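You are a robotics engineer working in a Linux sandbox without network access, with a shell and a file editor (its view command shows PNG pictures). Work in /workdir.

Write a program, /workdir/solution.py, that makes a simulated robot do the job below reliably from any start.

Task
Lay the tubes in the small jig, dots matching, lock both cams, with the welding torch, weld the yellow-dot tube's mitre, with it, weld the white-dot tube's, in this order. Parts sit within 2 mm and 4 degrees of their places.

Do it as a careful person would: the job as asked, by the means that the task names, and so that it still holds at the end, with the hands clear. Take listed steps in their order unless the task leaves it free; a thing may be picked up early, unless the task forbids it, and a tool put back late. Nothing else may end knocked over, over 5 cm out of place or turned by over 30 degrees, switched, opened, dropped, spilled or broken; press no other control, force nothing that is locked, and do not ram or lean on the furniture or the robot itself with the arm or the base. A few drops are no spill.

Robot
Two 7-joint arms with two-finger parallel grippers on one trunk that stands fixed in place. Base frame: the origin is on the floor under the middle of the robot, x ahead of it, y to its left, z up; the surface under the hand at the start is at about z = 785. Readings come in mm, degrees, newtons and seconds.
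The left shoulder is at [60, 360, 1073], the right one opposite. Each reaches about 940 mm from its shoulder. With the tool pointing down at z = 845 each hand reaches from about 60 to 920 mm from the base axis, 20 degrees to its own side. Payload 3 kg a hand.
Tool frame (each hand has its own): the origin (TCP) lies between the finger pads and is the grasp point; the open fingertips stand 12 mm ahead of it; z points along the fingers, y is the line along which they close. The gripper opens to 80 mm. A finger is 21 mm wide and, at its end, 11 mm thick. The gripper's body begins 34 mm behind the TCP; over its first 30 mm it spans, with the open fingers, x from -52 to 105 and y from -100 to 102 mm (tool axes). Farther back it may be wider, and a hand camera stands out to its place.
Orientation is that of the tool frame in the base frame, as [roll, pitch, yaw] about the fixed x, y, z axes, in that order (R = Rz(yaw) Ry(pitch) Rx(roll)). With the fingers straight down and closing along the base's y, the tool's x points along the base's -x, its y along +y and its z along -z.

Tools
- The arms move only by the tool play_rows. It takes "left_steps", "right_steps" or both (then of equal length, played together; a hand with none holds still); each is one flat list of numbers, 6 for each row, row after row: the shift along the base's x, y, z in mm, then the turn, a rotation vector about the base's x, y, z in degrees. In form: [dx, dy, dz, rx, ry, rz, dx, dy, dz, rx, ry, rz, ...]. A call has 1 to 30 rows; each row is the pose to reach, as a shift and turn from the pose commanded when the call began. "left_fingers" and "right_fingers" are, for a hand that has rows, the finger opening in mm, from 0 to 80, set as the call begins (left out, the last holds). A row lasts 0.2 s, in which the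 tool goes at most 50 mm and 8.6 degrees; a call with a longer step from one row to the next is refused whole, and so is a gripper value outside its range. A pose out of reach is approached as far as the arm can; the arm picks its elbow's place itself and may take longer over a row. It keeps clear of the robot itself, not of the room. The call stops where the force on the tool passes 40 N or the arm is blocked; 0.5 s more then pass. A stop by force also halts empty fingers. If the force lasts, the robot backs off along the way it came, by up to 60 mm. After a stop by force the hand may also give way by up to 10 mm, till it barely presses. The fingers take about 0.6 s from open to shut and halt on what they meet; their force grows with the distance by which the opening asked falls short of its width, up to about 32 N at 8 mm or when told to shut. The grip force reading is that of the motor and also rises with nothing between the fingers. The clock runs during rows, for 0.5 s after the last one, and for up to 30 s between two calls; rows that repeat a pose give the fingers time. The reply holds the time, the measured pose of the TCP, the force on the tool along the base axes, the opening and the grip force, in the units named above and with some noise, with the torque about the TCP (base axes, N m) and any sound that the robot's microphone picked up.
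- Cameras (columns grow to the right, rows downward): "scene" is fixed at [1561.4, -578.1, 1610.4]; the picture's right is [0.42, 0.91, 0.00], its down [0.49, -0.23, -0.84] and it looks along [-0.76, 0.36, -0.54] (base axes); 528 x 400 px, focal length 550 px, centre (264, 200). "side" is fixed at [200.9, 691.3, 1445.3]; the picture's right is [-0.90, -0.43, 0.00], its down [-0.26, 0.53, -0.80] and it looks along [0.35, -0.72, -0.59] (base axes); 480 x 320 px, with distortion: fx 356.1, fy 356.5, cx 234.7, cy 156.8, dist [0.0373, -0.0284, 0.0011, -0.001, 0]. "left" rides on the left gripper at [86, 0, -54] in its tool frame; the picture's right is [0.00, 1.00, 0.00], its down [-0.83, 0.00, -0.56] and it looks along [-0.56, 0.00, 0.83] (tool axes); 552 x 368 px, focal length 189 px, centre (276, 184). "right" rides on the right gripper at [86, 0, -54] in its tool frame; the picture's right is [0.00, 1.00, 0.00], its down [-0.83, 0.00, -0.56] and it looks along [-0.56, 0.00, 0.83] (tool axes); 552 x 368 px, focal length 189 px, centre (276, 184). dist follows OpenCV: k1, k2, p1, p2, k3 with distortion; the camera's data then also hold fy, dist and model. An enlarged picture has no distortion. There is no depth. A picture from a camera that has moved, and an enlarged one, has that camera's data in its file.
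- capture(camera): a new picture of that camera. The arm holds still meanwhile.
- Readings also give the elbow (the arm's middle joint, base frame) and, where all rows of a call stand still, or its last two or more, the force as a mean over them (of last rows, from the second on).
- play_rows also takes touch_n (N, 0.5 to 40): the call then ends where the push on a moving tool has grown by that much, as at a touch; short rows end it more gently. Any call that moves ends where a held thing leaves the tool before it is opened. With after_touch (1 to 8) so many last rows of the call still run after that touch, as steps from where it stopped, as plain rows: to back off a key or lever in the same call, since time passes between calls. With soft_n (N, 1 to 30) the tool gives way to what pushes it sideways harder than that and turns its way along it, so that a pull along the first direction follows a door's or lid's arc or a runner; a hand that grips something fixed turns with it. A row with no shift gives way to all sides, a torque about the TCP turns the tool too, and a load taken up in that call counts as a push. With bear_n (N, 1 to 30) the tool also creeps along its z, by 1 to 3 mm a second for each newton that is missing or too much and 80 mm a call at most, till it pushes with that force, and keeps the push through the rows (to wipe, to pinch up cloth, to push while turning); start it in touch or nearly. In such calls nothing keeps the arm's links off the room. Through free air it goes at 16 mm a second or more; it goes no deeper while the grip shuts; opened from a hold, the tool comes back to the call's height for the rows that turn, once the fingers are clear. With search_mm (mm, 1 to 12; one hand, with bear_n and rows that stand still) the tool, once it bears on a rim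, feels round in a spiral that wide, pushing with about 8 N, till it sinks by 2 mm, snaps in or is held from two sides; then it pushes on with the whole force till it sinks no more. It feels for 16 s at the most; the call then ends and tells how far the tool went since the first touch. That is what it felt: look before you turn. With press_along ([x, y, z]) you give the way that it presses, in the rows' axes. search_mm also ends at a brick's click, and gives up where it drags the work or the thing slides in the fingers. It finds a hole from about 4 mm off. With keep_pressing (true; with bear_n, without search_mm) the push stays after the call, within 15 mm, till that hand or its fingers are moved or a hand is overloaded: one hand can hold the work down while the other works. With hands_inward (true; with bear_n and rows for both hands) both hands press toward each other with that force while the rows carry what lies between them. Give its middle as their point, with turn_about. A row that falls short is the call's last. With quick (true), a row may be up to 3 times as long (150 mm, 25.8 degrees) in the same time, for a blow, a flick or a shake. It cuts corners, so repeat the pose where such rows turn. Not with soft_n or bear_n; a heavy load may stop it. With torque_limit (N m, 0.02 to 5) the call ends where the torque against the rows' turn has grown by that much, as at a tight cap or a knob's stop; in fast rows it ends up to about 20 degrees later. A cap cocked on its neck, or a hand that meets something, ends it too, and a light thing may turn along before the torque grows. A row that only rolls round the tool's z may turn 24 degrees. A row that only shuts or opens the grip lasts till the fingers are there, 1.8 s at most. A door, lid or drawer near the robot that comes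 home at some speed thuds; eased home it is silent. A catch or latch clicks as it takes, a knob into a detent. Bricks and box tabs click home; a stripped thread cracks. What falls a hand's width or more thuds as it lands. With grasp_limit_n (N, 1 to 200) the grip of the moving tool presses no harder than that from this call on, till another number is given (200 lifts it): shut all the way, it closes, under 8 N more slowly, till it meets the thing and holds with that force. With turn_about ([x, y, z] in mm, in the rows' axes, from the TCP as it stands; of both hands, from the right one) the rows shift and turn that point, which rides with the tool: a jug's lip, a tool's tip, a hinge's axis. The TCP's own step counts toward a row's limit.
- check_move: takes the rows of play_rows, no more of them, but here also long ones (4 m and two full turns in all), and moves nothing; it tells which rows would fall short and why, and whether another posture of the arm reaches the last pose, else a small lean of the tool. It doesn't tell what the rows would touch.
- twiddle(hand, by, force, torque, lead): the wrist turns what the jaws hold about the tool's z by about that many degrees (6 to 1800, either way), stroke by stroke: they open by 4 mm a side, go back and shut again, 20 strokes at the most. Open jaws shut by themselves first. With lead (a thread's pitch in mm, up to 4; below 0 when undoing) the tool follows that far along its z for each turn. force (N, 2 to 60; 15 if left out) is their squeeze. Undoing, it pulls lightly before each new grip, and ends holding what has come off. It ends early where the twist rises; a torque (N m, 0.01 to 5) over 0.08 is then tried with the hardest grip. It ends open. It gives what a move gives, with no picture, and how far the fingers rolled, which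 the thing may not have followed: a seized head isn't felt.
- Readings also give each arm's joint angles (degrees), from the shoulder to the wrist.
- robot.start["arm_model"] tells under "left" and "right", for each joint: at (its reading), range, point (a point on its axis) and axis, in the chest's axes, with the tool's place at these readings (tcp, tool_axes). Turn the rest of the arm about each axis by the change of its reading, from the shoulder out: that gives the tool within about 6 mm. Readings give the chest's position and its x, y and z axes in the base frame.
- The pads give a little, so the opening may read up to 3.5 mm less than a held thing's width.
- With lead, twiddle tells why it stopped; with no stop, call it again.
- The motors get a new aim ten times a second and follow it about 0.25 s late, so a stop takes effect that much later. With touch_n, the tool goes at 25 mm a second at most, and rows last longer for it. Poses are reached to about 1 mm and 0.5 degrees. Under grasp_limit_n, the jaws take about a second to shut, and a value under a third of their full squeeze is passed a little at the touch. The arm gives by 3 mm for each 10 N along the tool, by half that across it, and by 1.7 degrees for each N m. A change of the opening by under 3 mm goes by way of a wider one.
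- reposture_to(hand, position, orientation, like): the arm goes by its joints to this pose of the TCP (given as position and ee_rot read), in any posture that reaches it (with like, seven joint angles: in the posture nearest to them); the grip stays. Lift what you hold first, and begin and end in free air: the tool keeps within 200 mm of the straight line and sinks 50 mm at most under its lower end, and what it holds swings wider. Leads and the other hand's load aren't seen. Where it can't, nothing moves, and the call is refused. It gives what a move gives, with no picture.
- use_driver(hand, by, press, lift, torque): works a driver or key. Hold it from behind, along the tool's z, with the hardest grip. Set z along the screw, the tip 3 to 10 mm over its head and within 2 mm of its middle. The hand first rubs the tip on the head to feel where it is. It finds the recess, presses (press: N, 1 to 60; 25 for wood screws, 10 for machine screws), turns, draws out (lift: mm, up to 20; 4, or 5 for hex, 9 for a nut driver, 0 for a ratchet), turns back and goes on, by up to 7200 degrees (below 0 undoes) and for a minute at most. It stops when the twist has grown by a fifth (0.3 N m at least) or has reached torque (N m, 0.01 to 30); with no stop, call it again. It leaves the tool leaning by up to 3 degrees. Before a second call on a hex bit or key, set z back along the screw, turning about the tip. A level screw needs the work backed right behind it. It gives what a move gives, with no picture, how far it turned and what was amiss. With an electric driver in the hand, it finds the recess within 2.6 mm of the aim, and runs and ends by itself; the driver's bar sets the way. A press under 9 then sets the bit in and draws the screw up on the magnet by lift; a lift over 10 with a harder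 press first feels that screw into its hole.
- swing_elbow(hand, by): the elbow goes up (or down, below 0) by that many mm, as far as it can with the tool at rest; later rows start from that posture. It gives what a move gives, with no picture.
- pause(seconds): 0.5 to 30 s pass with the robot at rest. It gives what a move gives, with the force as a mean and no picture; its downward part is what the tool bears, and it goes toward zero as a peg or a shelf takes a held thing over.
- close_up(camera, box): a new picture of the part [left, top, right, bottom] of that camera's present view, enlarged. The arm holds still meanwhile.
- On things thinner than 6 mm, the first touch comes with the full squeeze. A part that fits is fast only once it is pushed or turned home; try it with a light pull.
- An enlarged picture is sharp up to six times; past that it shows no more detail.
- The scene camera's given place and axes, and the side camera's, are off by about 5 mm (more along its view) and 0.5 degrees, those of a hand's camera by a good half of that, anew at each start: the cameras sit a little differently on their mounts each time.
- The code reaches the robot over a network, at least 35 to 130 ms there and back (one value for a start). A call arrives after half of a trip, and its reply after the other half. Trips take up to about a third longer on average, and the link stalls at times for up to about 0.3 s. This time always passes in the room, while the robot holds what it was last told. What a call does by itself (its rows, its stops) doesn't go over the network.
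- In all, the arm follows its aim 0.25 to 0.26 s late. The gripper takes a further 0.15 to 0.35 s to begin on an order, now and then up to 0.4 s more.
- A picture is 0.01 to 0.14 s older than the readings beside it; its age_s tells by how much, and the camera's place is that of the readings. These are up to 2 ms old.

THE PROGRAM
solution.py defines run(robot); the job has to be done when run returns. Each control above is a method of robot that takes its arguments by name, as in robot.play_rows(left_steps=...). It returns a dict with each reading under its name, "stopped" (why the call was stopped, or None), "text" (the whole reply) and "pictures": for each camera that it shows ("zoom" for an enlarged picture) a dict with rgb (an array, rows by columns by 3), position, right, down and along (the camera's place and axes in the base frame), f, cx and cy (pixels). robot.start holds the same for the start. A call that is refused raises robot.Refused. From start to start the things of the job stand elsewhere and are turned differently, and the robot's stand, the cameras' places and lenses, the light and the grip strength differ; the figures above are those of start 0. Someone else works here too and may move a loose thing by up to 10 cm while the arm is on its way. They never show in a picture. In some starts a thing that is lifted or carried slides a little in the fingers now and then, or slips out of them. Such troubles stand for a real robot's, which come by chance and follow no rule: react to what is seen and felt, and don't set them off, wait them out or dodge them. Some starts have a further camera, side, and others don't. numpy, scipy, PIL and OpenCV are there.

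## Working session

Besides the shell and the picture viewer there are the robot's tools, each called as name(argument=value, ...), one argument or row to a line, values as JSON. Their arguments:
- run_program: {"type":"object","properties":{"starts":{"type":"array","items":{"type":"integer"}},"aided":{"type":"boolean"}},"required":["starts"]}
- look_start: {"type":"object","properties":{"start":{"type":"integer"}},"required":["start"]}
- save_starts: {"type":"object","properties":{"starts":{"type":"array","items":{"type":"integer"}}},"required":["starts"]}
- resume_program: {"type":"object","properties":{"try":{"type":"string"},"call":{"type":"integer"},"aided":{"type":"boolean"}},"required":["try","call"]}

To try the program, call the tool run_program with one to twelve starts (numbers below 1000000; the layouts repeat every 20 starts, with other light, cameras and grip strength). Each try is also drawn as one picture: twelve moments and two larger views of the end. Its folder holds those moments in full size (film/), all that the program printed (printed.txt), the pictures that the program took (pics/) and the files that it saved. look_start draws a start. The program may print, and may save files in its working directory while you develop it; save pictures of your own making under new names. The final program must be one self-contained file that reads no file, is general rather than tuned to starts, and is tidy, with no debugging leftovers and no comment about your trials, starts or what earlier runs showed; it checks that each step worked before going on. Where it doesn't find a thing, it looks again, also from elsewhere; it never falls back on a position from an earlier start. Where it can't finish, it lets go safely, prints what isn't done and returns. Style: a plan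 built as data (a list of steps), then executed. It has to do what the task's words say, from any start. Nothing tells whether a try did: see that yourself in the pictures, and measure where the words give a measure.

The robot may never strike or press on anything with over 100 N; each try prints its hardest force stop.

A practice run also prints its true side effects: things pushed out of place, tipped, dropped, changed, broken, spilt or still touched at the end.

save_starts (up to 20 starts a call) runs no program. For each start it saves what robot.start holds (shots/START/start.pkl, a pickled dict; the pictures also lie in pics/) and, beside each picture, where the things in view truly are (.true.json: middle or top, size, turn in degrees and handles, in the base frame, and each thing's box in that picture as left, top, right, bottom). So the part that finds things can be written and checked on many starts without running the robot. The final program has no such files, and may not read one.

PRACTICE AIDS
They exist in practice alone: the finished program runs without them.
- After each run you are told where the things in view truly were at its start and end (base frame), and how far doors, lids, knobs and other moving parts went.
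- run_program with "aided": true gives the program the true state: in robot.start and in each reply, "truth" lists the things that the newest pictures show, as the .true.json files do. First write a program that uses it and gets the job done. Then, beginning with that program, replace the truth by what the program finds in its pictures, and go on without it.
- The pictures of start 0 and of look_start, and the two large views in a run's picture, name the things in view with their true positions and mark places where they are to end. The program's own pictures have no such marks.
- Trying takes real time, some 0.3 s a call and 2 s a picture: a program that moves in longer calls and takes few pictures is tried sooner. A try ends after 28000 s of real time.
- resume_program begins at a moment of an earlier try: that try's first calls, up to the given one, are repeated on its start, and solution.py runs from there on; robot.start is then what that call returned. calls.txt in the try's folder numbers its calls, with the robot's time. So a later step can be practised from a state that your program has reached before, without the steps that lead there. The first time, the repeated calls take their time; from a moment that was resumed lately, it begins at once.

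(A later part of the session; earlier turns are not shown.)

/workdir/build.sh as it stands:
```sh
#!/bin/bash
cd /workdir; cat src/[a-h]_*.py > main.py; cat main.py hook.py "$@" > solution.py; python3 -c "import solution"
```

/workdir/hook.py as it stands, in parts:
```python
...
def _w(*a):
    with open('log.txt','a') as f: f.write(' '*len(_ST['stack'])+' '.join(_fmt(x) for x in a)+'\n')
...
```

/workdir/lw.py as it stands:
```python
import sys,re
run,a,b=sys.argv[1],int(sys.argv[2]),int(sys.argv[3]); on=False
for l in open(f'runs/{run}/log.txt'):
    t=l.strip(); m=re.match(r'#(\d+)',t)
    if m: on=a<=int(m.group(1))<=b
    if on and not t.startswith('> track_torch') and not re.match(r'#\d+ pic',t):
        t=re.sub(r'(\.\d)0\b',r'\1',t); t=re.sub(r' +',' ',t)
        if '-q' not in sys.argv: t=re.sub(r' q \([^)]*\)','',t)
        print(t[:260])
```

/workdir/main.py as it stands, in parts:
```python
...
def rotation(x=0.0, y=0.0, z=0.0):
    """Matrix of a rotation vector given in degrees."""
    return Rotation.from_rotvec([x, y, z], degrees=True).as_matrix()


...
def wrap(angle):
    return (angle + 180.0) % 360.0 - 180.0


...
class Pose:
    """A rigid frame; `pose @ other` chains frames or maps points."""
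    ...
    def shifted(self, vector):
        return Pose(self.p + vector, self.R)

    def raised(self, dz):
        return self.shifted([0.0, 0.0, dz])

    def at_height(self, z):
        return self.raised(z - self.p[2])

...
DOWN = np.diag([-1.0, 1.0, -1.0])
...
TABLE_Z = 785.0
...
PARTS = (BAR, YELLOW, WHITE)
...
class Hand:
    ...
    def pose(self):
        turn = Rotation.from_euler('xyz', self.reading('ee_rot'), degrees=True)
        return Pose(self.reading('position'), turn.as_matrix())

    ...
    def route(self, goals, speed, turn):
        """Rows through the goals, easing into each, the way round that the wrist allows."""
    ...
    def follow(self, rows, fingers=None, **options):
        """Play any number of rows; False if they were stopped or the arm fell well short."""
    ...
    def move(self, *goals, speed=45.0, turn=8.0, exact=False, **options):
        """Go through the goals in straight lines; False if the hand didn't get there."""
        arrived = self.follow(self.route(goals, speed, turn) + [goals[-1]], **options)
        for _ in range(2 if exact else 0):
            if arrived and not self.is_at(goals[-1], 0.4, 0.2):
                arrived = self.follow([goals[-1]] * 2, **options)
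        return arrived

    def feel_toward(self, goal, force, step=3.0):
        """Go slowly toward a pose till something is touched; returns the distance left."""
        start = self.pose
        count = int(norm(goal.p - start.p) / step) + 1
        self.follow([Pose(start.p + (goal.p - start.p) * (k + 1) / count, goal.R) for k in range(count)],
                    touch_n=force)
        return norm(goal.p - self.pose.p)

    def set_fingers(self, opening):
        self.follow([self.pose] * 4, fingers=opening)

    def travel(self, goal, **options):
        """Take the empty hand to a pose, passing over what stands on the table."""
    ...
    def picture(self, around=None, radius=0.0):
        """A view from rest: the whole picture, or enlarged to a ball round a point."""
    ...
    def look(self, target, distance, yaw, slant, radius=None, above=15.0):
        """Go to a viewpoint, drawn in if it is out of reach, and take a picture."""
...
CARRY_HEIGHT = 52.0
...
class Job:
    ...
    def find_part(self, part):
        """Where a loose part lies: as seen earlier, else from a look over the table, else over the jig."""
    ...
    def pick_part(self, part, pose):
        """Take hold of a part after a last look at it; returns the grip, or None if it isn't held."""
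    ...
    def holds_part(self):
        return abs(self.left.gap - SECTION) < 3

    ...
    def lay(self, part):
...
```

run_program(
  starts=[0,2,3,5],
  aided=true,
)

```text
start 0: the program ran to its end; ended at 66 s after 51 calls; force stops 0; side effects: none; picture: runs/029_start0/film.png
truly, at the start (base frame, mm): mitred bar middle [576.0, 131.0, 797.0], turned 91.0 degrees; yellow-dot tube middle [558.0, 191.0, 797.0], turned -5.0 degrees; white-dot tube middle [537.0, 298.0, 797.0], turned 149.0 degrees; welding torch middle [583.0, -399.0, 801.0], turned -1.0 degrees; torch trigger middle [593.0, -380.0, 801.0], turned to -0.0 degrees (shut 0.0, open 8.0); angle bracket middle [787.0, -100.0, 804.0], turned -90.0 degrees; butt joint plate middle [764.0, 340.0, 787.0], turned -90.0 degrees; fillet base plate middle [770.0, -100.0, 787.0], turned -90.0 degrees; white cam lever middle [670.0, 10.0, 811.0], turned to 90.0 degrees (shut 0.0, open 90.0); yellow cam lever middle [560.0, 10.0, 811.0], turned to 90.0 degrees (shut 0.0, open 90.0); butt joint plate middle [816.0, 340.0, 787.0], turned -90.0 degrees; near clamp arm middle [969.0, -331.0, 900.0], turned to 1.3 degrees (shut 0.0, open 85.0); near clamp handle middle [1001.0, -331.0, 950.0], turned to -0.0 degrees (shut 0.0, open 60.0); near frame rail middle [945.0, -58.0, 869.0], turned -90.0 degrees; channel offcut middle [810.0, 29.0, 810.0], turned -90.0 degrees; torch cable middle [949.0, -390.0, 858.0]
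truly, at the end (base frame, mm): mitred bar middle [576.0, 131.0, 797.0], turned 91.0 degrees; yellow-dot tube middle [558.0, 191.0, 797.0], turned -5.0 degrees; white-dot tube middle [544.0, 311.0, 797.0], turned 149.0 degrees; welding torch middle [583.0, -399.0, 801.0], turned -1.0 degrees; butt joint plate middle [764.0, 340.0, 787.0], turned -90.0 degrees; yellow cam lever middle [560.0, 10.0, 811.0], turned to 90.0 degrees (shut 0.0, open 90.0); white cam lever middle [670.0, 10.0, 811.0], turned to 90.0 degrees (shut 0.0, open 90.0); butt joint plate middle [816.0, 340.0, 787.0], turned -90.0 degrees; channel offcut middle [810.0, 106.0, 810.0], turned -92.0 degrees; torch trigger middle [593.0, -380.0, 801.0], turned to -0.0 degrees (shut 0.0, open 8.0); angle bracket middle [787.0, -100.0, 804.0], turned -90.0 degrees; fillet base plate middle [770.0, -100.0, 787.0], turned -90.0 degrees; channel offcut middle [810.0, 29.0, 810.0], turned -90.0 degrees; near clamp arm middle [969.0, -331.0, 900.0], turned to 1.3 degrees (shut 0.0, open 85.0); near clamp handle middle [1001.0, -331.0, 950.0], turned to -0.0 degrees (shut 0.0, open 60.0); near frame rail middle [945.0, -58.0, 869.0], turned -90.0 degrees
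truly, parts that move: torch trigger turns from 0 (shut) to 8 (open) degrees: -0 at the start, -0 to -0 on the way, -0 at the end; white cam lever turns from 0 (shut) to 90 (open) degrees: 90 at the start, 90 to 90 on the way, 90 at the end; yellow cam lever turns from 0 (shut) to 90 (open) degrees: 90 at the start, 90 to 90 on the way, 90 at the end; near clamp arm turns from 0 (shut) to 85 (open) degrees: 1.3 at the start, 1.3 to 1.3 on the way, 1.3 at the end; near clamp handle turns from 0 (shut) to 60 (open) degrees: -0 at the start, -0 to -0 on the way, -0 at the end
The job is done.

start 2: the program ran to its end; ended at 67 s after 51 calls; force stops 0; side effects: none; picture: runs/029_start2/film.png
truly, at the start (base frame, mm): mitred bar middle [501.0, 124.0, 797.0], turned 60.0 degrees; yellow-dot tube middle [414.0, 231.0, 797.0], turned -156.0 degrees; white-dot tube middle [556.0, 271.0, 797.0], turned -43.0 degrees; welding torch middle [498.0, -421.0, 801.0], turned -4.0 degrees; butt joint plate middle [664.0, 290.0, 787.0], turned -90.0 degrees; white cam lever middle [570.0, -40.0, 811.0], turned to 90.0 degrees (shut 0.0, open 90.0); angle bracket middle [687.0, -150.0, 804.0], turned -90.0 degrees; fillet base plate middle [670.0, -150.0, 787.0], turned -90.0 degrees; yellow cam lever middle [460.0, -40.0, 811.0], turned to 90.0 degrees (shut 0.0, open 90.0); butt joint plate middle [716.0, 290.0, 787.0], turned -90.0 degrees; channel offcut middle [710.0, -21.0, 810.0], turned -90.0 degrees; near frame rail middle [846.0, -108.0, 869.0], turned -90.0 degrees; channel offcut middle [710.0, 56.0, 810.0], turned -92.0 degrees; torch trigger middle [509.0, -402.0, 802.0], turned to -0.0 degrees (shut 0.0, open 8.0); box section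 offcut middle [730.0, 492.0, 812.0], turned 0.0 degrees; near clamp handle middle [901.0, -381.0, 950.0], turned to -0.0 degrees (shut 0.0, open 60.0)
truly, at the end (base frame, mm): mitred bar middle [501.0, 124.0, 797.0], turned 60.0 degrees; yellow-dot tube middle [414.0, 231.0, 797.0], turned -156.0 degrees; white-dot tube middle [567.0, 283.0, 797.0], turned -43.0 degrees; welding torch middle [498.0, -421.0, 801.0], turned -4.0 degrees; butt joint plate middle [664.0, 290.0, 787.0], turned -90.0 degrees; butt joint plate middle [716.0, 290.0, 787.0], turned -90.0 degrees; channel offcut middle [710.0, 56.0, 810.0], turned -92.0 degrees; white cam lever middle [570.0, -40.0, 811.0], turned to 90.0 degrees (shut 0.0, open 90.0); yellow cam lever middle [460.0, -40.0, 811.0], turned to 90.0 degrees (shut 0.0, open 90.0); box section offcut middle [730.0, 492.0, 812.0], turned 0.0 degrees; channel offcut middle [710.0, -21.0, 810.0], turned -90.0 degrees; angle bracket middle [687.0, -150.0, 804.0], turned -90.0 degrees; fillet base plate middle [670.0, -150.0, 787.0], turned -90.0 degrees; square tube middle [864.0, 462.0, 865.0], turned 0.0 degrees; near frame rail middle [846.0, -108.0, 869.0], turned -90.0 degrees; square tube middle [867.0, 483.0, 865.0], turned 0.0 degrees
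truly, parts that move: white cam lever turns from 0 (shut) to 90 (open) degrees: 90 at the start, 90 to 90 on the way, 90 at the end; yellow cam lever turns from 0 (shut) to 90 (open) degrees: 90 at the start, 90 to 90 on the way, 90 at the end; torch trigger turns from 0 (shut) to 8 (open) degrees: -0 at the start, -0 to -0 on the way, -0 at the end; near clamp handle turns from 0 (shut) to 60 (open) degrees: -0 at the start, -0 to -0 on the way, -0 at the end
The job is done.

start 3: the program ran to its end; ended at 71 s after 49 calls; force stops 0; side effects: none; picture: runs/029_start3/film.png
truly, at the start (base frame, mm): mitred bar middle [680.0, 133.0, 797.0], turned -114.0 degrees; yellow-dot tube middle [576.0, 53.0, 797.0], turned -177.0 degrees; white-dot tube middle [631.0, 307.0, 797.0], turned -77.0 degrees; welding torch middle [641.0, -416.0, 801.0], turned -4.0 degrees; torch trigger middle [652.0, -396.0, 802.0], turned to -0.0 degrees (shut 0.0, open 8.0); yellow cam lever middle [610.0, -40.0, 811.0], turned to 90.0 degrees (shut 0.0, open 90.0); white cam lever middle [720.0, -40.0, 811.0], turned to 90.0 degrees (shut 0.0, open 90.0); angle bracket middle [837.0, -150.0, 804.0], turned -90.0 degrees; fillet base plate middle [820.0, -150.0, 787.0], turned -90.0 degrees; channel offcut middle [860.0, -21.0, 810.0], turned -90.0 degrees; gas nozzle middle [519.0, -531.0, 800.0], turned -4.0 degrees; near frame rail middle [996.0, -108.0, 869.0], turned -90.0 degrees; near clamp arm middle [1019.0, -381.0, 900.0], turned to 1.3 degrees (shut 0.0, open 85.0)
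truly, at the end (base frame, mm): mitred bar middle [680.0, 133.0, 797.0], turned -114.0 degrees; yellow-dot tube middle [576.0, 53.0, 797.0], turned -177.0 degrees; white-dot tube middle [643.0, 312.0, 797.0], turned -76.0 degrees; welding torch middle [641.0, -416.0, 801.0], turned -4.0 degrees; butt joint plate middle [814.0, 290.0, 787.0], turned -90.0 degrees; butt joint plate middle [866.0, 290.0, 787.0], turned -90.0 degrees; torch trigger middle [652.0, -396.0, 802.0], turned to -0.0 degrees (shut 0.0, open 8.0); box section offcut middle [880.0, 492.0, 812.0], turned 0.0 degrees; yellow cam lever middle [610.0, -40.0, 811.0], turned to 90.0 degrees (shut 0.0, open 90.0); channel offcut middle [860.0, 56.0, 810.0], turned -92.0 degrees; white cam lever middle [720.0, -40.0, 811.0], turned to 90.0 degrees (shut 0.0, open 90.0); angle bracket middle [837.0, -150.0, 804.0], turned -90.0 degrees; fillet base plate middle [820.0, -150.0, 787.0], turned -90.0 degrees; channel offcut middle [860.0, -21.0, 810.0], turned -90.0 degrees; gas nozzle middle [519.0, -531.0, 800.0], turned -4.0 degrees; near frame rail middle [996.0, -108.0, 869.0], turned -90.0 degrees
truly, parts that move: torch trigger turns from 0 (shut) to 8 (open) degrees: -0 at the start, -0 to -0 on the way, -0 at the end; yellow cam lever turns from 0 (shut) to 90 (open) degrees: 90 at the start, 90 to 90 on the way, 90 at the end; white cam lever turns from 0 (shut) to 90 (open) degrees: 90 at the start, 90 to 90 on the way, 90 at the end; near clamp arm turns from 0 (shut) to 85 (open) degrees: 1.3 at the start, 1.3 to 1.3 on the way, 1.3 at the end
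The job is done.

start 5: the program ran to its end; ended at 70 s after 51 calls; force stops 0; side effects: none; picture: runs/029_start5/film.png
truly, at the start (base frame, mm): mitred bar middle [549.0, 204.0, 797.0], turned 66.0 degrees; yellow-dot tube middle [653.0, 379.0, 797.0], turned 34.0 degrees; white-dot tube middle [515.0, 375.0, 797.0], turned -80.0 degrees; welding torch middle [592.0, -313.0, 801.0], turned -2.0 degrees; angle bracket middle [787.0, -50.0, 804.0], turned -90.0 degrees; fillet base plate middle [770.0, -50.0, 787.0], turned -90.0 degrees; torch trigger middle [603.0, -294.0, 802.0], turned to -0.0 degrees (shut 0.0, open 8.0); white cam lever middle [670.0, 60.0, 811.0], turned to 90.0 degrees (shut 0.0, open 90.0); yellow cam lever middle [560.0, 60.0, 811.0], turned to 90.0 degrees (shut 0.0, open 90.0); near frame rail middle [946.0, -8.0, 869.0], turned -90.0 degrees; channel offcut middle [810.0, 79.0, 810.0], turned -90.0 degrees; near clamp arm middle [969.0, -281.0, 900.0], turned to 1.3 degrees (shut 0.0, open 85.0); near clamp handle middle [1001.0, -281.0, 950.0], turned to -0.0 degrees (shut 0.0, open 60.0); torch cable middle [922.0, -379.0, 852.0]; channel offcut middle [810.0, 156.0, 810.0], turned -92.0 degrees; gas nozzle middle [473.0, -431.0, 800.0], turned -2.0 degrees
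truly, at the end (base frame, mm): mitred bar middle [549.0, 204.0, 797.0], turned 66.0 degrees; yellow-dot tube middle [653.0, 379.0, 797.0], turned 34.0 degrees; white-dot tube middle [531.0, 376.0, 797.0], turned -80.0 degrees; welding torch middle [592.0, -313.0, 801.0], turned -2.0 degrees; butt joint plate middle [764.0, 390.0, 787.0], turned -90.0 degrees; angle bracket middle [787.0, -50.0, 804.0], turned -90.0 degrees; fillet base plate middle [770.0, -50.0, 787.0], turned -90.0 degrees; torch trigger middle [603.0, -294.0, 802.0], turned to -0.0 degrees (shut 0.0, open 8.0); yellow cam lever middle [560.0, 60.0, 811.0], turned to 90.0 degrees (shut 0.0, open 90.0); white cam lever middle [670.0, 60.0, 811.0], turned to 90.0 degrees (shut 0.0, open 90.0); butt joint plate middle [816.0, 390.0, 787.0], turned -90.0 degrees; near frame rail middle [946.0, -8.0, 869.0], turned -90.0 degrees; channel offcut middle [810.0, 79.0, 810.0], turned -90.0 degrees; near clamp arm middle [969.0, -281.0, 900.0], turned to 1.3 degrees (shut 0.0, open 85.0); near clamp handle middle [1001.0, -281.0, 950.0], turned to -0.0 degrees (shut 0.0, open 60.0); channel offcut middle [810.0, 156.0, 810.0], turned -92.0 degrees
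truly, parts that move: torch trigger turns from 0 (shut) to 8 (open) degrees: -0 at the start, -0 to -0 on the way, -0 at the end; white cam lever turns from 0 (shut) to 90 (open) degrees: 90 at the start, 90 to 90 on the way, 90 at the end; yellow cam lever turns from 0 (shut) to 90 (open) degrees: 90 at the start, 90 to 90 on the way, 90 at the end; near clamp arm turns from 0 (shut) to 85 (open) degrees: 1.3 at the start, 1.3 to 1.3 on the way, 1.3 at the end; near clamp handle turns from 0 (shut) to 60 (open) degrees: -0 at the start, -0 to -0 on the way, -0 at the end
The job is done.
```

```bash
cd /workdir && for s in 0 2; do python3 lw.py 029_start$s 0 60 | cut -c1-150; done
```

```text
#1 2.6 play (l 10 (530.3 303.1 862.2) F (0.4 1.0 -0.6) T [-0. 0.01 0.03] gap 0.1)
TRUTH ((537.0 298.0 797.0) 149.0 0)
#4 4.8 play (l 3 (530.0 302.0 829.6) F (0.6 -0.5 0.9) T [-0.01 -0.01 -0.01] gap 0.1)
#5 7.2 play (l 8 (530.1 301.6 822.0) F (0.5 -0.3 0.1) T [0.03 0.03 0.01] gap 0.1) !! stopped in row 8 (left hand): the force on the tool changed by as
#6 8.3 play (l 3 (535.2 308.3 821.7) F (-1.9 -0.9 8.9) T [0.13 0.04 0.02] gap 0.1)
#7 9.5 play (l 3 (539.8 315.2 822.0) F (-2.1 -2.2 9.7) T [0.16 0.08 0. ] gap 0.1)
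#8 10.6 play (l 3 (544.4 324.2 822.0) F (0.2 0.2 9.2) T [ 0.09 0.05 -0.02] gap 0.1)
#9 11.8 play (l 3 (544.5 324.7 858.0) F (-0.8 -0.1 0.9) T [-0.03 -0.01 0.01] gap 70.4)
TRUTH ((550.0 320.0 797.0) 149.0 0)
#12 13.8 play (l 2 (541.7 306.5 846.5) F (-0.1 0.1 -0.2) T [-0.03 -0.01 0.01] gap 70.4)
#13 15.0 play (l 3 (541.5 305.1 810.5) F (0.9 -0.7 -0.3) T [ 0.03 0.02 -0.01] gap 70.4)
#14 15.9 play (l 2 (542.0 306.1 811.9) F (-0.6 -0.7 0.2) T [ 0.01 0.03 -0.01] gap 70.4)
#15 16.9 play (l 2 (540.3 305.6 810.6) F (-0.1 -0.2 0.0) T [-0.01 -0.01 -0. ] gap 70.4)
variant 14 0 -1
#16 21.0 play (l 18 (523.8 276.2 826.2) F (-0.3 0.0 0.2) T [-0.02 -0.03 0. ] gap 70.4)
#17 22.2 play (l 3 (523.3 276.6 865.9) F (-0.1 0.7 -0.1) T [ 0.01 -0.01 0.02] gap 70.4)
TRUTH ((544.0 310.0 797.0) 149.0 0)
#20 24.4 play (l 3 (554.2 324.0 848.6) F (-0.5 -0.7 -0.7) T [ 0.02 -0.02 -0.01] gap 70.4)
#21 25.6 play (l 3 (552.4 323.3 807.9) F (-0.1 -0.2 0.3) T [-0.01 -0. -0.02] gap 70.4)
#22 26.5 play (l 2 (552.1 323.9 809.3) F (-0.1 0.0 0.2) T [-0.01 -0.01 0.01] gap 70.4)
#23 27.5 play (l 2 (552.3 324.1 807.8) F (0.2 -0.5 0.1) T [-0.03 0.02 0.03] gap 70.4)
variant 12 6 1
#24 31.6 play (l 18 (568.5 353.3 830.8) F (-0.7 -0.3 -0.3) T [ 0.03 0.03 -0.01] gap 70.4)
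#25 32.8 play (l 3 (568.2 353.4 869.8) F (0.0 0.5 0.8) T [-0.03 -0.01 0.02] gap 70.4)
TRUTH ((548.0 316.0 797.0) 149.0 0)
#28 35.2 play (l 4 (540.3 302.7 847.9) F (-0.4 -0.8 -0.5) T [-0.03 0.04 -0.01] gap 70.4)
#29 36.4 play (l 3 (538.3 301.7 804.4) F (0.3 0.2 -0.2) T [ 0.03 -0.05 -0.01] gap 70.4)
#30 37.3 play (l 2 (539.9 302.3 805.9) F (-0.3 -0.9 -0.2) T [-0.01 -0.02 0.02] gap 70.4)
#31 38.3 play (l 2 (539.5 301.3 804.9) F (0.8 -0.6 0.3) T [-0.01 0.01 0.02] gap 70.4)
variant 8 10 -1
#32 42.5 play (l 18 (525.1 276.4 833.3) F (0.6 -0.4 0.9) T [0.02 0.02 0. ] gap 70.4)
#33 43.6 play (l 3 (525.1 276.6 873.7) F (0.8 -0.5 -0.2) T [0.02 0.02 0.03] gap 70.4)
TRUTH ((545.0 310.0 797.0) 149.0 0)
#36 46.0 play (l 4 (552.8 324.7 846.9) F (0.0 -0.5 0.3) T [-0.01 -0. 0.01] gap 70.4)
#37 47.0 play (l 2 (553.6 322.8 817.0) F (-0.6 1.4 -0.8) T [-0.01 0.03 0. ] gap 70.4)
#38 48.0 play (l 2 (553.7 323.9 817.1) F (-0.6 0.2 -0.4) T [-0. 0.01 -0.02] gap 70.4)
#39 48.9 play (l 2 (553.7 323.9 817.1) F (0.5 0.2 0.4) T [ 0.03 0.04 -0.07] gap 70.4)
variant 20 0 1
#40 53.0 play (l 18 (574.0 359.3 828.5) F (0.0 -0.2 0.8) T [-0.03 0.02 0.01] gap 70.4)
#41 54.2 play (l 3 (574.0 359.8 867.9) F (0.3 -0.2 0.2) T [ 0.01 -0.03 -0. ] gap 70.4)
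TRUTH ((548.0 317.0 797.0) 149.0 0)
#44 56.7 play (l 4 (539.7 302.5 846.2) F (0.0 -0.5 0.5) T [-0.01 -0. -0.01] gap 70.4)
#45 57.8 play (l 3 (539.2 302.6 816.3) F (0.3 -0.6 -0.3) T [ 0.01 0. -0.01] gap 70.4)
#46 58.8 play (l 2 (539.4 302.6 814.4) F (0.1 0.1 -0.8) T [0.01 0.02 0.01] gap 70.4)
#47 59.7 play (l 2 (539.7 302.9 815.1) F (0.7 -0.6 0.3) T [-0.02 0.01 -0.02] gap 70.4)
variant 18 3 -1
#48 63.9 play (l 18 (520.2 270.4 831.1) F (-0.1 0.0 0.2) T [-0. -0.02 -0.02] gap 70.4)
#49 65.0 play (l 3 (520.1 270.4 870.4) F (-0.9 -0.9 0.7) T [-0.03 0.04 0. ] gap 70.4)
TRUTH ((544.0 311.0 797.0) 149.0 0)
real s 74.49
#1 3.0 play (l 12 (550.0 276.1 862.3) F (-0.1 0.0 -0.2) T [-0.04 -0.03 0.01] gap 0.2)
TRUTH ((556.0 271.0 797.0) -43.0 0)
#4 5.2 play (l 3 (550.5 276.2 829.9) F (-0.2 -0.1 -0.5) T [ 0.01 -0.01 0.05] gap 0.2)
#5 7.5 play (l 8 (549.5 276.6 821.9) F (-1.0 0.1 1.2) T [-0.01 -0.03 0. ] gap 0.2) !! stopped in row 8 (left hand): the force on the tool changed by a
#6 8.7 play (l 3 (556.5 281.9 821.9) F (-2.7 -2.9 11.7) T [ 0.1 0.04 -0.01] gap 0.2)
#7 9.9 play (l 3 (563.1 288.9 821.8) F (-0.9 -1.4 9.6) T [ 0.03 0.08 -0.02] gap 0.2)
#8 11.0 play (l 3 (569.2 296.1 821.9) F (-0.7 -1.6 8.7) T [ 0.03 0.02 -0.02] gap 0.2)
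#9 12.2 play (l 3 (568.5 296.4 858.9) F (-0.1 -0.3 0.1) T [0.03 0.02 0.05] gap 70.4)
TRUTH ((575.0 291.0 797.0) -43.0 0)
#12 14.3 play (l 2 (563.9 278.1 846.4) F (0.5 -0.3 -0.7) T [-0.02 0.03 -0.01] gap 70.4)
#13 15.4 play (l 3 (564.2 280.0 811.6) F (-0.1 0.3 -0.3) T [0.02 0.01 0.01] gap 70.4)
#14 16.4 play (l 2 (563.5 278.3 810.5) F (-1.0 -0.6 -0.3) T [ 0.01 0. -0. ] gap 70.4)
#15 17.4 play (l 2 (563.6 278.8 810.4) F (-0.1 0.3 0.7) T [ 0. -0. 0.01] gap 70.4)
variant 14 0 -1
#16 21.5 play (l 18 (539.8 255.3 826.1) F (-0.1 0.7 0.7) T [0.01 0.02 0. ] gap 70.4)
#17 22.7 play (l 3 (539.0 255.1 865.7) F (-0.5 -0.8 0.6) T [0.02 0.01 0.01] gap 70.4)
TRUTH ((567.0 282.0 797.0) -43.0 0)
#20 24.9 play (l 3 (579.0 294.9 847.8) F (-0.6 1.1 0.1) T [ 0.03 -0.03 0. ] gap 70.4)
#21 26.1 play (l 3 (578.4 292.9 808.7) F (-0.3 0.5 -0.4) T [ 0.04 -0.01 0.04] gap 70.4)
#22 27.1 play (l 2 (577.6 294.1 808.8) F (1.0 -0.5 0.3) T [ 0. -0. -0.03] gap 70.4)
#23 28.0 play (l 2 (578.2 293.9 808.7) F (0.1 0.8 0.3) T [-0.01 0.01 0.02] gap 70.4)
variant 12 6 1
#24 32.2 play (l 18 (600.1 318.2 830.1) F (-0.1 -0.5 -0.1) T [ 0.02 -0.04 -0.02] gap 70.4)
#25 33.3 play (l 3 (600.2 318.4 870.2) F (-0.4 0.5 0.0) T [-0.01 0.01 0.01] gap 70.4)
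TRUTH ((573.0 289.0 797.0) -43.0 0)
#28 35.8 play (l 4 (562.2 275.7 847.6) F (0.2 0.5 0.0) T [-0. 0.01 0.01] gap 70.4)
#29 37.0 play (l 3 (561.7 277.6 805.0) F (-0.2 -0.3 -0.1) T [-0.02 -0.01 0.07] gap 70.4)
#30 38.0 play (l 2 (561.7 277.6 805.1) F (-0.4 -1.0 0.0) T [ 0. 0. -0.03] gap 70.4)
#31 38.9 play (l 2 (561.8 276.4 805.1) F (0.1 0.6 -0.4) T [-0.01 0.02 -0.05] gap 70.4)
variant 8 10 -1
#32 43.1 play (l 18 (542.1 255.3 832.9) F (0.8 0.7 -0.1) T [0.03 0.02 0. ] gap 70.4)
#33 44.2 play (l 3 (542.1 255.2 872.6) F (-0.1 0.0 0.0) T [ 0. 0. -0.02] gap 70.4)
TRUTH ((568.0 283.0 797.0) -43.0 0)
#36 46.7 play (l 4 (579.0 294.3 846.9) F (0.0 0.1 0.3) T [ 0. -0. 0.01] gap 70.4)
#37 47.7 play (l 2 (578.7 295.1 816.5) F (-0.3 -0.4 -0.6) T [-0.01 -0.01 -0.04] gap 70.4)
#38 48.7 play (l 2 (580.0 295.1 817.8) F (-0.4 -0.5 -0.3) T [-0.04 0.01 0.03] gap 70.4)
#39 49.6 play (l 2 (578.9 295.4 816.6) F (-0.1 -1.2 0.4) T [ 0.04 -0.01 -0.01] gap 70.4)
variant 20 0 1
#40 53.8 play (l 18 (606.7 324.3 828.8) F (0.1 -0.4 -0.4) T [-0.02 0.01 -0.01] gap 70.4)
#41 54.9 play (l 3 (607.9 325.5 869.6) F (-0.6 -1.1 -0.1) T [-0.01 -0.01 -0.01] gap 70.4)
TRUTH ((572.0 289.0 797.0) -43.0 0)
#44 57.4 play (l 4 (561.4 277.4 847.2) F (1.4 0.0 0.1) T [-0. -0.05 0.03] gap 70.4)
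#45 58.6 play (l 3 (560.8 276.5 814.2) F (0.2 0.4 -0.2) T [ 0.01 -0.01 -0. ] gap 70.4)
#46 59.5 play (l 2 (560.1 277.0 815.0) F (-0.2 -0.3 0.4) T [0.02 0.02 0.01] gap 70.4)
#47 60.5 play (l 2 (560.1 277.1 814.8) F (0.6 0.6 0.0) T [-0.01 0.01 -0. ] gap 70.4)
variant 18 3 -1
#48 64.6 play (l 18 (534.1 247.7 829.4) F (0.8 0.7 0.5) T [0.01 0.01 0.01] gap 70.4)
#49 65.8 play (l 3 (533.9 249.0 869.1) F (0.2 -0.2 -0.5) T [0.01 0.04 0.05] gap 70.4)
TRUTH ((567.0 283.0 797.0) -43.0 0)
real s 75.4
```

```bash
cd /workdir && cat > x5.py <<'EOF'

def _truth(job,name):
    job.left.picture(); t=_ST['T'].get(name); _w('TRUTH',t and (t['centre'],t['yaw'],t['tilt'])); return t
def _exp(job):
    h=job.left; name='white-dot tube'
    T={t['name']:t for t in job.rig.robot.start['truth']}
    t=T[name]; y0=wrap(2*(t['yaw']))/2
    def frame(t):
        yaw=y0+wrap(2*(t['yaw']-y0))/2
        return Pose([*t['centre'][:2],TABLE_Z],rotation(z=yaw))
    F=frame(t); top=F@Pose([-8,0,25+12],DOWN)
    h.travel(top.raised(40),fingers=0)
    for k,(tilt,d,N,sg) in enumerate([(0,3,6,-1),(0,5,6,1),(12,6,6,-1),(20,8,6,1),(20,5,6,-1),(12,9,6,1),(20,11,6,-1),(6,6,10,1)]):
        t=_truth(job,name); F=frame(t)
        if sg<0: F=F@Pose(R=rotation(z=180))
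        R=rotation(x=-tilt)@(DOWN if sg>0 else rotation(z=180)@DOWN)
        # the fingertips' face touches the leading top edge d mm from its rear side
        P=F@Pose([0,12.5,25],rotation(x=-tilt))@Pose([0,11-d,12],(DOWN if sg>0 else rotation(z=180)@DOWN))
        h.move(P.raised(30)); h.move(P.raised(6),exact=True); left=h.feel_toward(P.raised(-4),3,step=1.5)
        _w('variant',tilt,d,N,sg,'touch at',left-4)
        p=h.pose
        h.follow([p]*2+[p.shifted(F.R[:,1]*1.5*(j+1)) for j in range(20)],bear_n=N)
        h.move(h.pose.shifted(F.R[:,1]*6).raised(40))
    _truth(job,name)
PLAN=[('x',_exp)]
EOF
./build.sh x5.py
```

```text
(no output)
```

run_program(
  starts=[0,5],
  aided=true,
)

```text
start 0: the program ran to its end; ended at 112 s after 74 calls; force stops 0; side effects: none; picture: runs/030_start0/film.png
truly, at the start (base frame, mm): mitred bar middle [576.0, 131.0, 797.0], turned 91.0 degrees; yellow-dot tube middle [558.0, 191.0, 797.0], turned -5.0 degrees; white-dot tube middle [537.0, 298.0, 797.0], turned 149.0 degrees; welding torch middle [583.0, -399.0, 801.0], turned -1.0 degrees; torch trigger middle [593.0, -380.0, 801.0], turned to -0.0 degrees (shut 0.0, open 8.0); angle bracket middle [787.0, -100.0, 804.0], turned -90.0 degrees; butt joint plate middle [764.0, 340.0, 787.0], turned -90.0 degrees; fillet base plate middle [770.0, -100.0, 787.0], turned -90.0 degrees; white cam lever middle [670.0, 10.0, 811.0], turned to 90.0 degrees (shut 0.0, open 90.0); yellow cam lever middle [560.0, 10.0, 811.0], turned to 90.0 degrees (shut 0.0, open 90.0); butt joint plate middle [816.0, 340.0, 787.0], turned -90.0 degrees; near clamp arm middle [969.0, -331.0, 900.0], turned to 1.3 degrees (shut 0.0, open 85.0); near clamp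 handle middle [1001.0, -331.0, 950.0], turned to -0.0 degrees (shut 0.0, open 60.0); near frame rail middle [945.0, -58.0, 869.0], turned -90.0 degrees; channel offcut middle [810.0, 29.0, 810.0], turned -90.0 degrees; torch cable middle [949.0, -390.0, 858.0]
truly, at the end (base frame, mm): mitred bar middle [576.0, 131.0, 797.0], turned 91.0 degrees; yellow-dot tube middle [554.0, 183.0, 797.0], turned -4.0 degrees; white-dot tube middle [547.0, 308.0, 797.0], turned 156.0 degrees; welding torch middle [583.0, -399.0, 801.0], turned -1.0 degrees; butt joint plate middle [764.0, 340.0, 787.0], turned -90.0 degrees; butt joint plate middle [816.0, 340.0, 787.0], turned -90.0 degrees; box section offcut middle [830.0, 542.0, 812.0], turned 0.0 degrees; yellow cam lever middle [560.0, 10.0, 811.0], turned to 90.0 degrees (shut 0.0, open 90.0); channel offcut middle [810.0, 106.0, 810.0], turned -92.0 degrees; torch trigger middle [593.0, -380.0, 801.0], turned to -0.0 degrees (shut 0.0, open 8.0); white cam lever middle [670.0, 10.0, 811.0], turned to 90.0 degrees (shut 0.0, open 90.0); angle bracket middle [787.0, -100.0, 804.0], turned -90.0 degrees; fillet base plate middle [770.0, -100.0, 787.0], turned -90.0 degrees; near clamp arm middle [969.0, -331.0, 900.0], turned to 1.3 degrees (shut 0.0, open 85.0); near clamp handle middle [1001.0, -331.0, 950.0], turned to -0.0 degrees (shut 0.0, open 60.0); channel offcut middle [810.0, 29.0, 810.0], turned -90.0 degrees
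truly, parts that move: torch trigger turns from 0 (shut) to 8 (open) degrees: -0 at the start, -0 to -0 on the way, -0 at the end; white cam lever turns from 0 (shut) to 90 (open) degrees: 90 at the start, 90 to 90 on the way, 90 at the end; yellow cam lever turns from 0 (shut) to 90 (open) degrees: 90 at the start, 90 to 90 on the way, 90 at the end; near clamp arm turns from 0 (shut) to 85 (open) degrees: 1.3 at the start, 1.3 to 1.3 on the way, 1.3 at the end; near clamp handle turns from 0 (shut) to 60 (open) degrees: -0 at the start, -0 to -0 on the way, -0 at the end
The job is done.

start 5: the program ran to its end; ended at 118 s after 75 calls; force stops 0; side effects: none; picture: runs/030_start5/film.png
truly, at the start (base frame, mm): mitred bar middle [549.0, 204.0, 797.0], turned 66.0 degrees; yellow-dot tube middle [653.0, 379.0, 797.0], turned 34.0 degrees; white-dot tube middle [515.0, 375.0, 797.0], turned -80.0 degrees; welding torch middle [592.0, -313.0, 801.0], turned -2.0 degrees; angle bracket middle [787.0, -50.0, 804.0], turned -90.0 degrees; fillet base plate middle [770.0, -50.0, 787.0], turned -90.0 degrees; torch trigger middle [603.0, -294.0, 802.0], turned to -0.0 degrees (shut 0.0, open 8.0); white cam lever middle [670.0, 60.0, 811.0], turned to 90.0 degrees (shut 0.0, open 90.0); yellow cam lever middle [560.0, 60.0, 811.0], turned to 90.0 degrees (shut 0.0, open 90.0); near frame rail middle [946.0, -8.0, 869.0], turned -90.0 degrees; channel offcut middle [810.0, 79.0, 810.0], turned -90.0 degrees; near clamp arm middle [969.0, -281.0, 900.0], turned to 1.3 degrees (shut 0.0, open 85.0); near clamp handle middle [1001.0, -281.0, 950.0], turned to -0.0 degrees (shut 0.0, open 60.0); torch cable middle [922.0, -379.0, 852.0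]; channel offcut middle [810.0, 156.0, 810.0], turned -92.0 degrees; gas nozzle middle [473.0, -431.0, 800.0], turned -2.0 degrees
truly, at the end (base frame, mm): mitred bar middle [549.0, 204.0, 797.0], turned 66.0 degrees; yellow-dot tube middle [661.0, 380.0, 797.0], turned 34.0 degrees; white-dot tube middle [521.0, 376.0, 797.0], turned -79.0 degrees; welding torch middle [592.0, -313.0, 801.0], turned -2.0 degrees; butt joint plate middle [764.0, 390.0, 787.0], turned -90.0 degrees; butt joint plate middle [816.0, 390.0, 787.0], turned -90.0 degrees; angle bracket middle [787.0, -50.0, 804.0], turned -90.0 degrees; fillet base plate middle [770.0, -50.0, 787.0], turned -90.0 degrees; torch trigger middle [603.0, -294.0, 802.0], turned to -0.0 degrees (shut 0.0, open 8.0); yellow cam lever middle [560.0, 60.0, 811.0], turned to 90.0 degrees (shut 0.0, open 90.0); white cam lever middle [670.0, 60.0, 811.0], turned to 90.0 degrees (shut 0.0, open 90.0); channel offcut middle [810.0, 156.0, 810.0], turned -92.0 degrees; box section offcut middle [830.0, 592.0, 812.0], turned 0.0 degrees; near frame rail middle [946.0, -8.0, 869.0], turned -90.0 degrees; channel offcut middle [810.0, 79.0, 810.0], turned -90.0 degrees; near clamp arm middle [969.0, -281.0, 900.0], turned to 1.3 degrees (shut 0.0, open 85.0)
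truly, parts that move: torch trigger turns from 0 (shut) to 8 (open) degrees: -0 at the start, -0 to -0 on the way, -0 at the end; white cam lever turns from 0 (shut) to 90 (open) degrees: 90 at the start, 90 to 90 on the way, 90 at the end; yellow cam lever turns from 0 (shut) to 90 (open) degrees: 90 at the start, 90 to 90 on the way, 90 at the end; near clamp arm turns from 0 (shut) to 85 (open) degrees: 1.3 at the start, 1.3 to 1.3 on the way, 1.3 at the end; near clamp handle turns from 0 (shut) to 60 (open) degrees: -0 at the start, -0 to -0 on the way, -0 at the end
The job is done.
```

```bash
cd /workdir && for s in 0 5; do python3 lw.py 030_start$s 0 160 | grep -E "TRUTH|variant|l 22" | cut -c1-150; done
```

```text
TRUTH ((537.0 298.0 797.0) 149.0 0)
variant 0 3 6 -1 touch at -0.09
#9 14.2 play (l 22 (510.7 253.5 797.0) F (-0.5 1.3 2.6) T [ 0.03 -0.04 -0.04] gap 0.1)
TRUTH ((537.0 299.0 797.0) 151.0 0)
variant 0 5 6 1 touch at -0.02
#17 26.4 play (l 22 (559.8 341.2 806.1) F (-1.5 -1.2 8.1) T [0.14 0.07 0.06] gap 0.1)
TRUTH ((545.0 314.0 797.0) 151.0 90)
variant 12 6 6 -1 touch at 0.59
#26 39.6 play (l 22 (523.6 275.1 801.7) F (0.6 0.7 2.3) T [-0.05 -0.05 -0.03] gap 0.1)
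TRUTH ((540.0 303.0 797.0) 150.0 0)
variant 20 8 6 1 touch at -0.12
#35 53.6 play (l 22 (560.9 339.3 799.8) F (0.2 0.4 0.9) T [ 0.01 -0.03 0.01] gap 0.1)
TRUTH ((546.0 311.0 797.0) 154.0 90)
variant 20 5 6 -1 touch at -0.09
#44 68.0 play (l 22 (525.3 269.1 809.4) F (1.2 0.8 7.5) T [ 0.62 0. -0. ] gap 0.1)
TRUTH ((542.0 301.0 797.0) 151.0 0)
variant 12 9 6 1 touch at 0.17
#53 82.1 play (l 22 (563.8 338.4 800.9) F (-0.4 0.3 0.3) T [-0.02 -0.02 -0.02] gap 0.1)
TRUTH ((546.0 309.0 797.0) 152.0 90)
variant 20 11 6 -1 touch at 0.17
#62 96.0 play (l 22 (526.7 271.7 810.5) F (1.2 1.0 4.6) T [ 0.44 0. -0.02] gap 0.1)
TRUTH ((542.0 302.0 797.0) 151.0 0)
variant 6 6 10 1 touch at 0.02
#71 109.8 play (l 22 (565.2 342.7 803.9) F (-0.4 1.2 7.9) T [ 0.15 -0.14 0.06] gap 0.1)
TRUTH ((547.0 308.0 797.0) 156.0 90)
TRUTH ((515.0 375.0 797.0) -80.0 0)
variant 0 3 6 -1 touch at -0.17
#9 16.3 play (l 22 (465.4 366.2 799.5) F (-0.1 0.5 0.1) T [ 0. -0.02 0.01] gap 0.0)
TRUTH ((515.0 374.0 797.0) -81.0 0)
variant 0 5 6 1 touch at -0.01
#18 29.9 play (l 22 (562.8 381.7 800.1) F (0.1 -0.6 -0.5) T [0.02 0.01 0.01] gap 0.0)
TRUTH ((513.0 373.0 797.0) -79.0 0)
variant 12 6 6 -1 touch at -0.01
#27 43.5 play (l 22 (467.8 363.4 802.2) F (-0.4 -0.6 -0.2) T [-0.02 -0.03 0. ] gap 0.0)
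TRUTH ((515.0 374.0 797.0) -80.0 0)
variant 20 8 6 1 touch at -0.12
#36 57.9 play (l 22 (559.8 381.9 809.0) F (-1.5 -1.1 5.9) T [-0.72 -0.05 0.1 ] gap 0.0)
TRUTH ((526.0 376.0 797.0) -79.0 90)
variant 20 5 6 -1 touch at 0.21
#45 72.7 play (l 22 (480.6 366.8 802.9) F (0.4 -0.4 0.9) T [-0.04 -0.03 0.05] gap 0.0)
TRUTH ((511.0 373.0 797.0) -79.0 0)
variant 12 9 6 1 touch at 0.31
#54 87.0 play (l 22 (553.5 381.3 802.8) F (-0.5 -0.2 1.0) T [ 0.01 -0.01 -0.03] gap 0.0)
TRUTH ((522.0 375.0 797.0) -79.0 90)
variant 20 11 6 -1 touch at 0.46
#63 101.2 play (l 22 (480.7 367.5 807.7) F (-0.1 0.8 0.6) T [0.01 0. 0.02] gap 0.0)
TRUTH ((511.0 373.0 797.0) -79.0 0)
variant 6 6 10 1 touch at -0.21
#72 115.3 play (l 22 (558.0 382.5 803.1) F (1.5 1.2 7.0) T [0.19 0.06 0.04] gap 0.0)
TRUTH ((521.0 376.0 797.0) -79.0 90)
```

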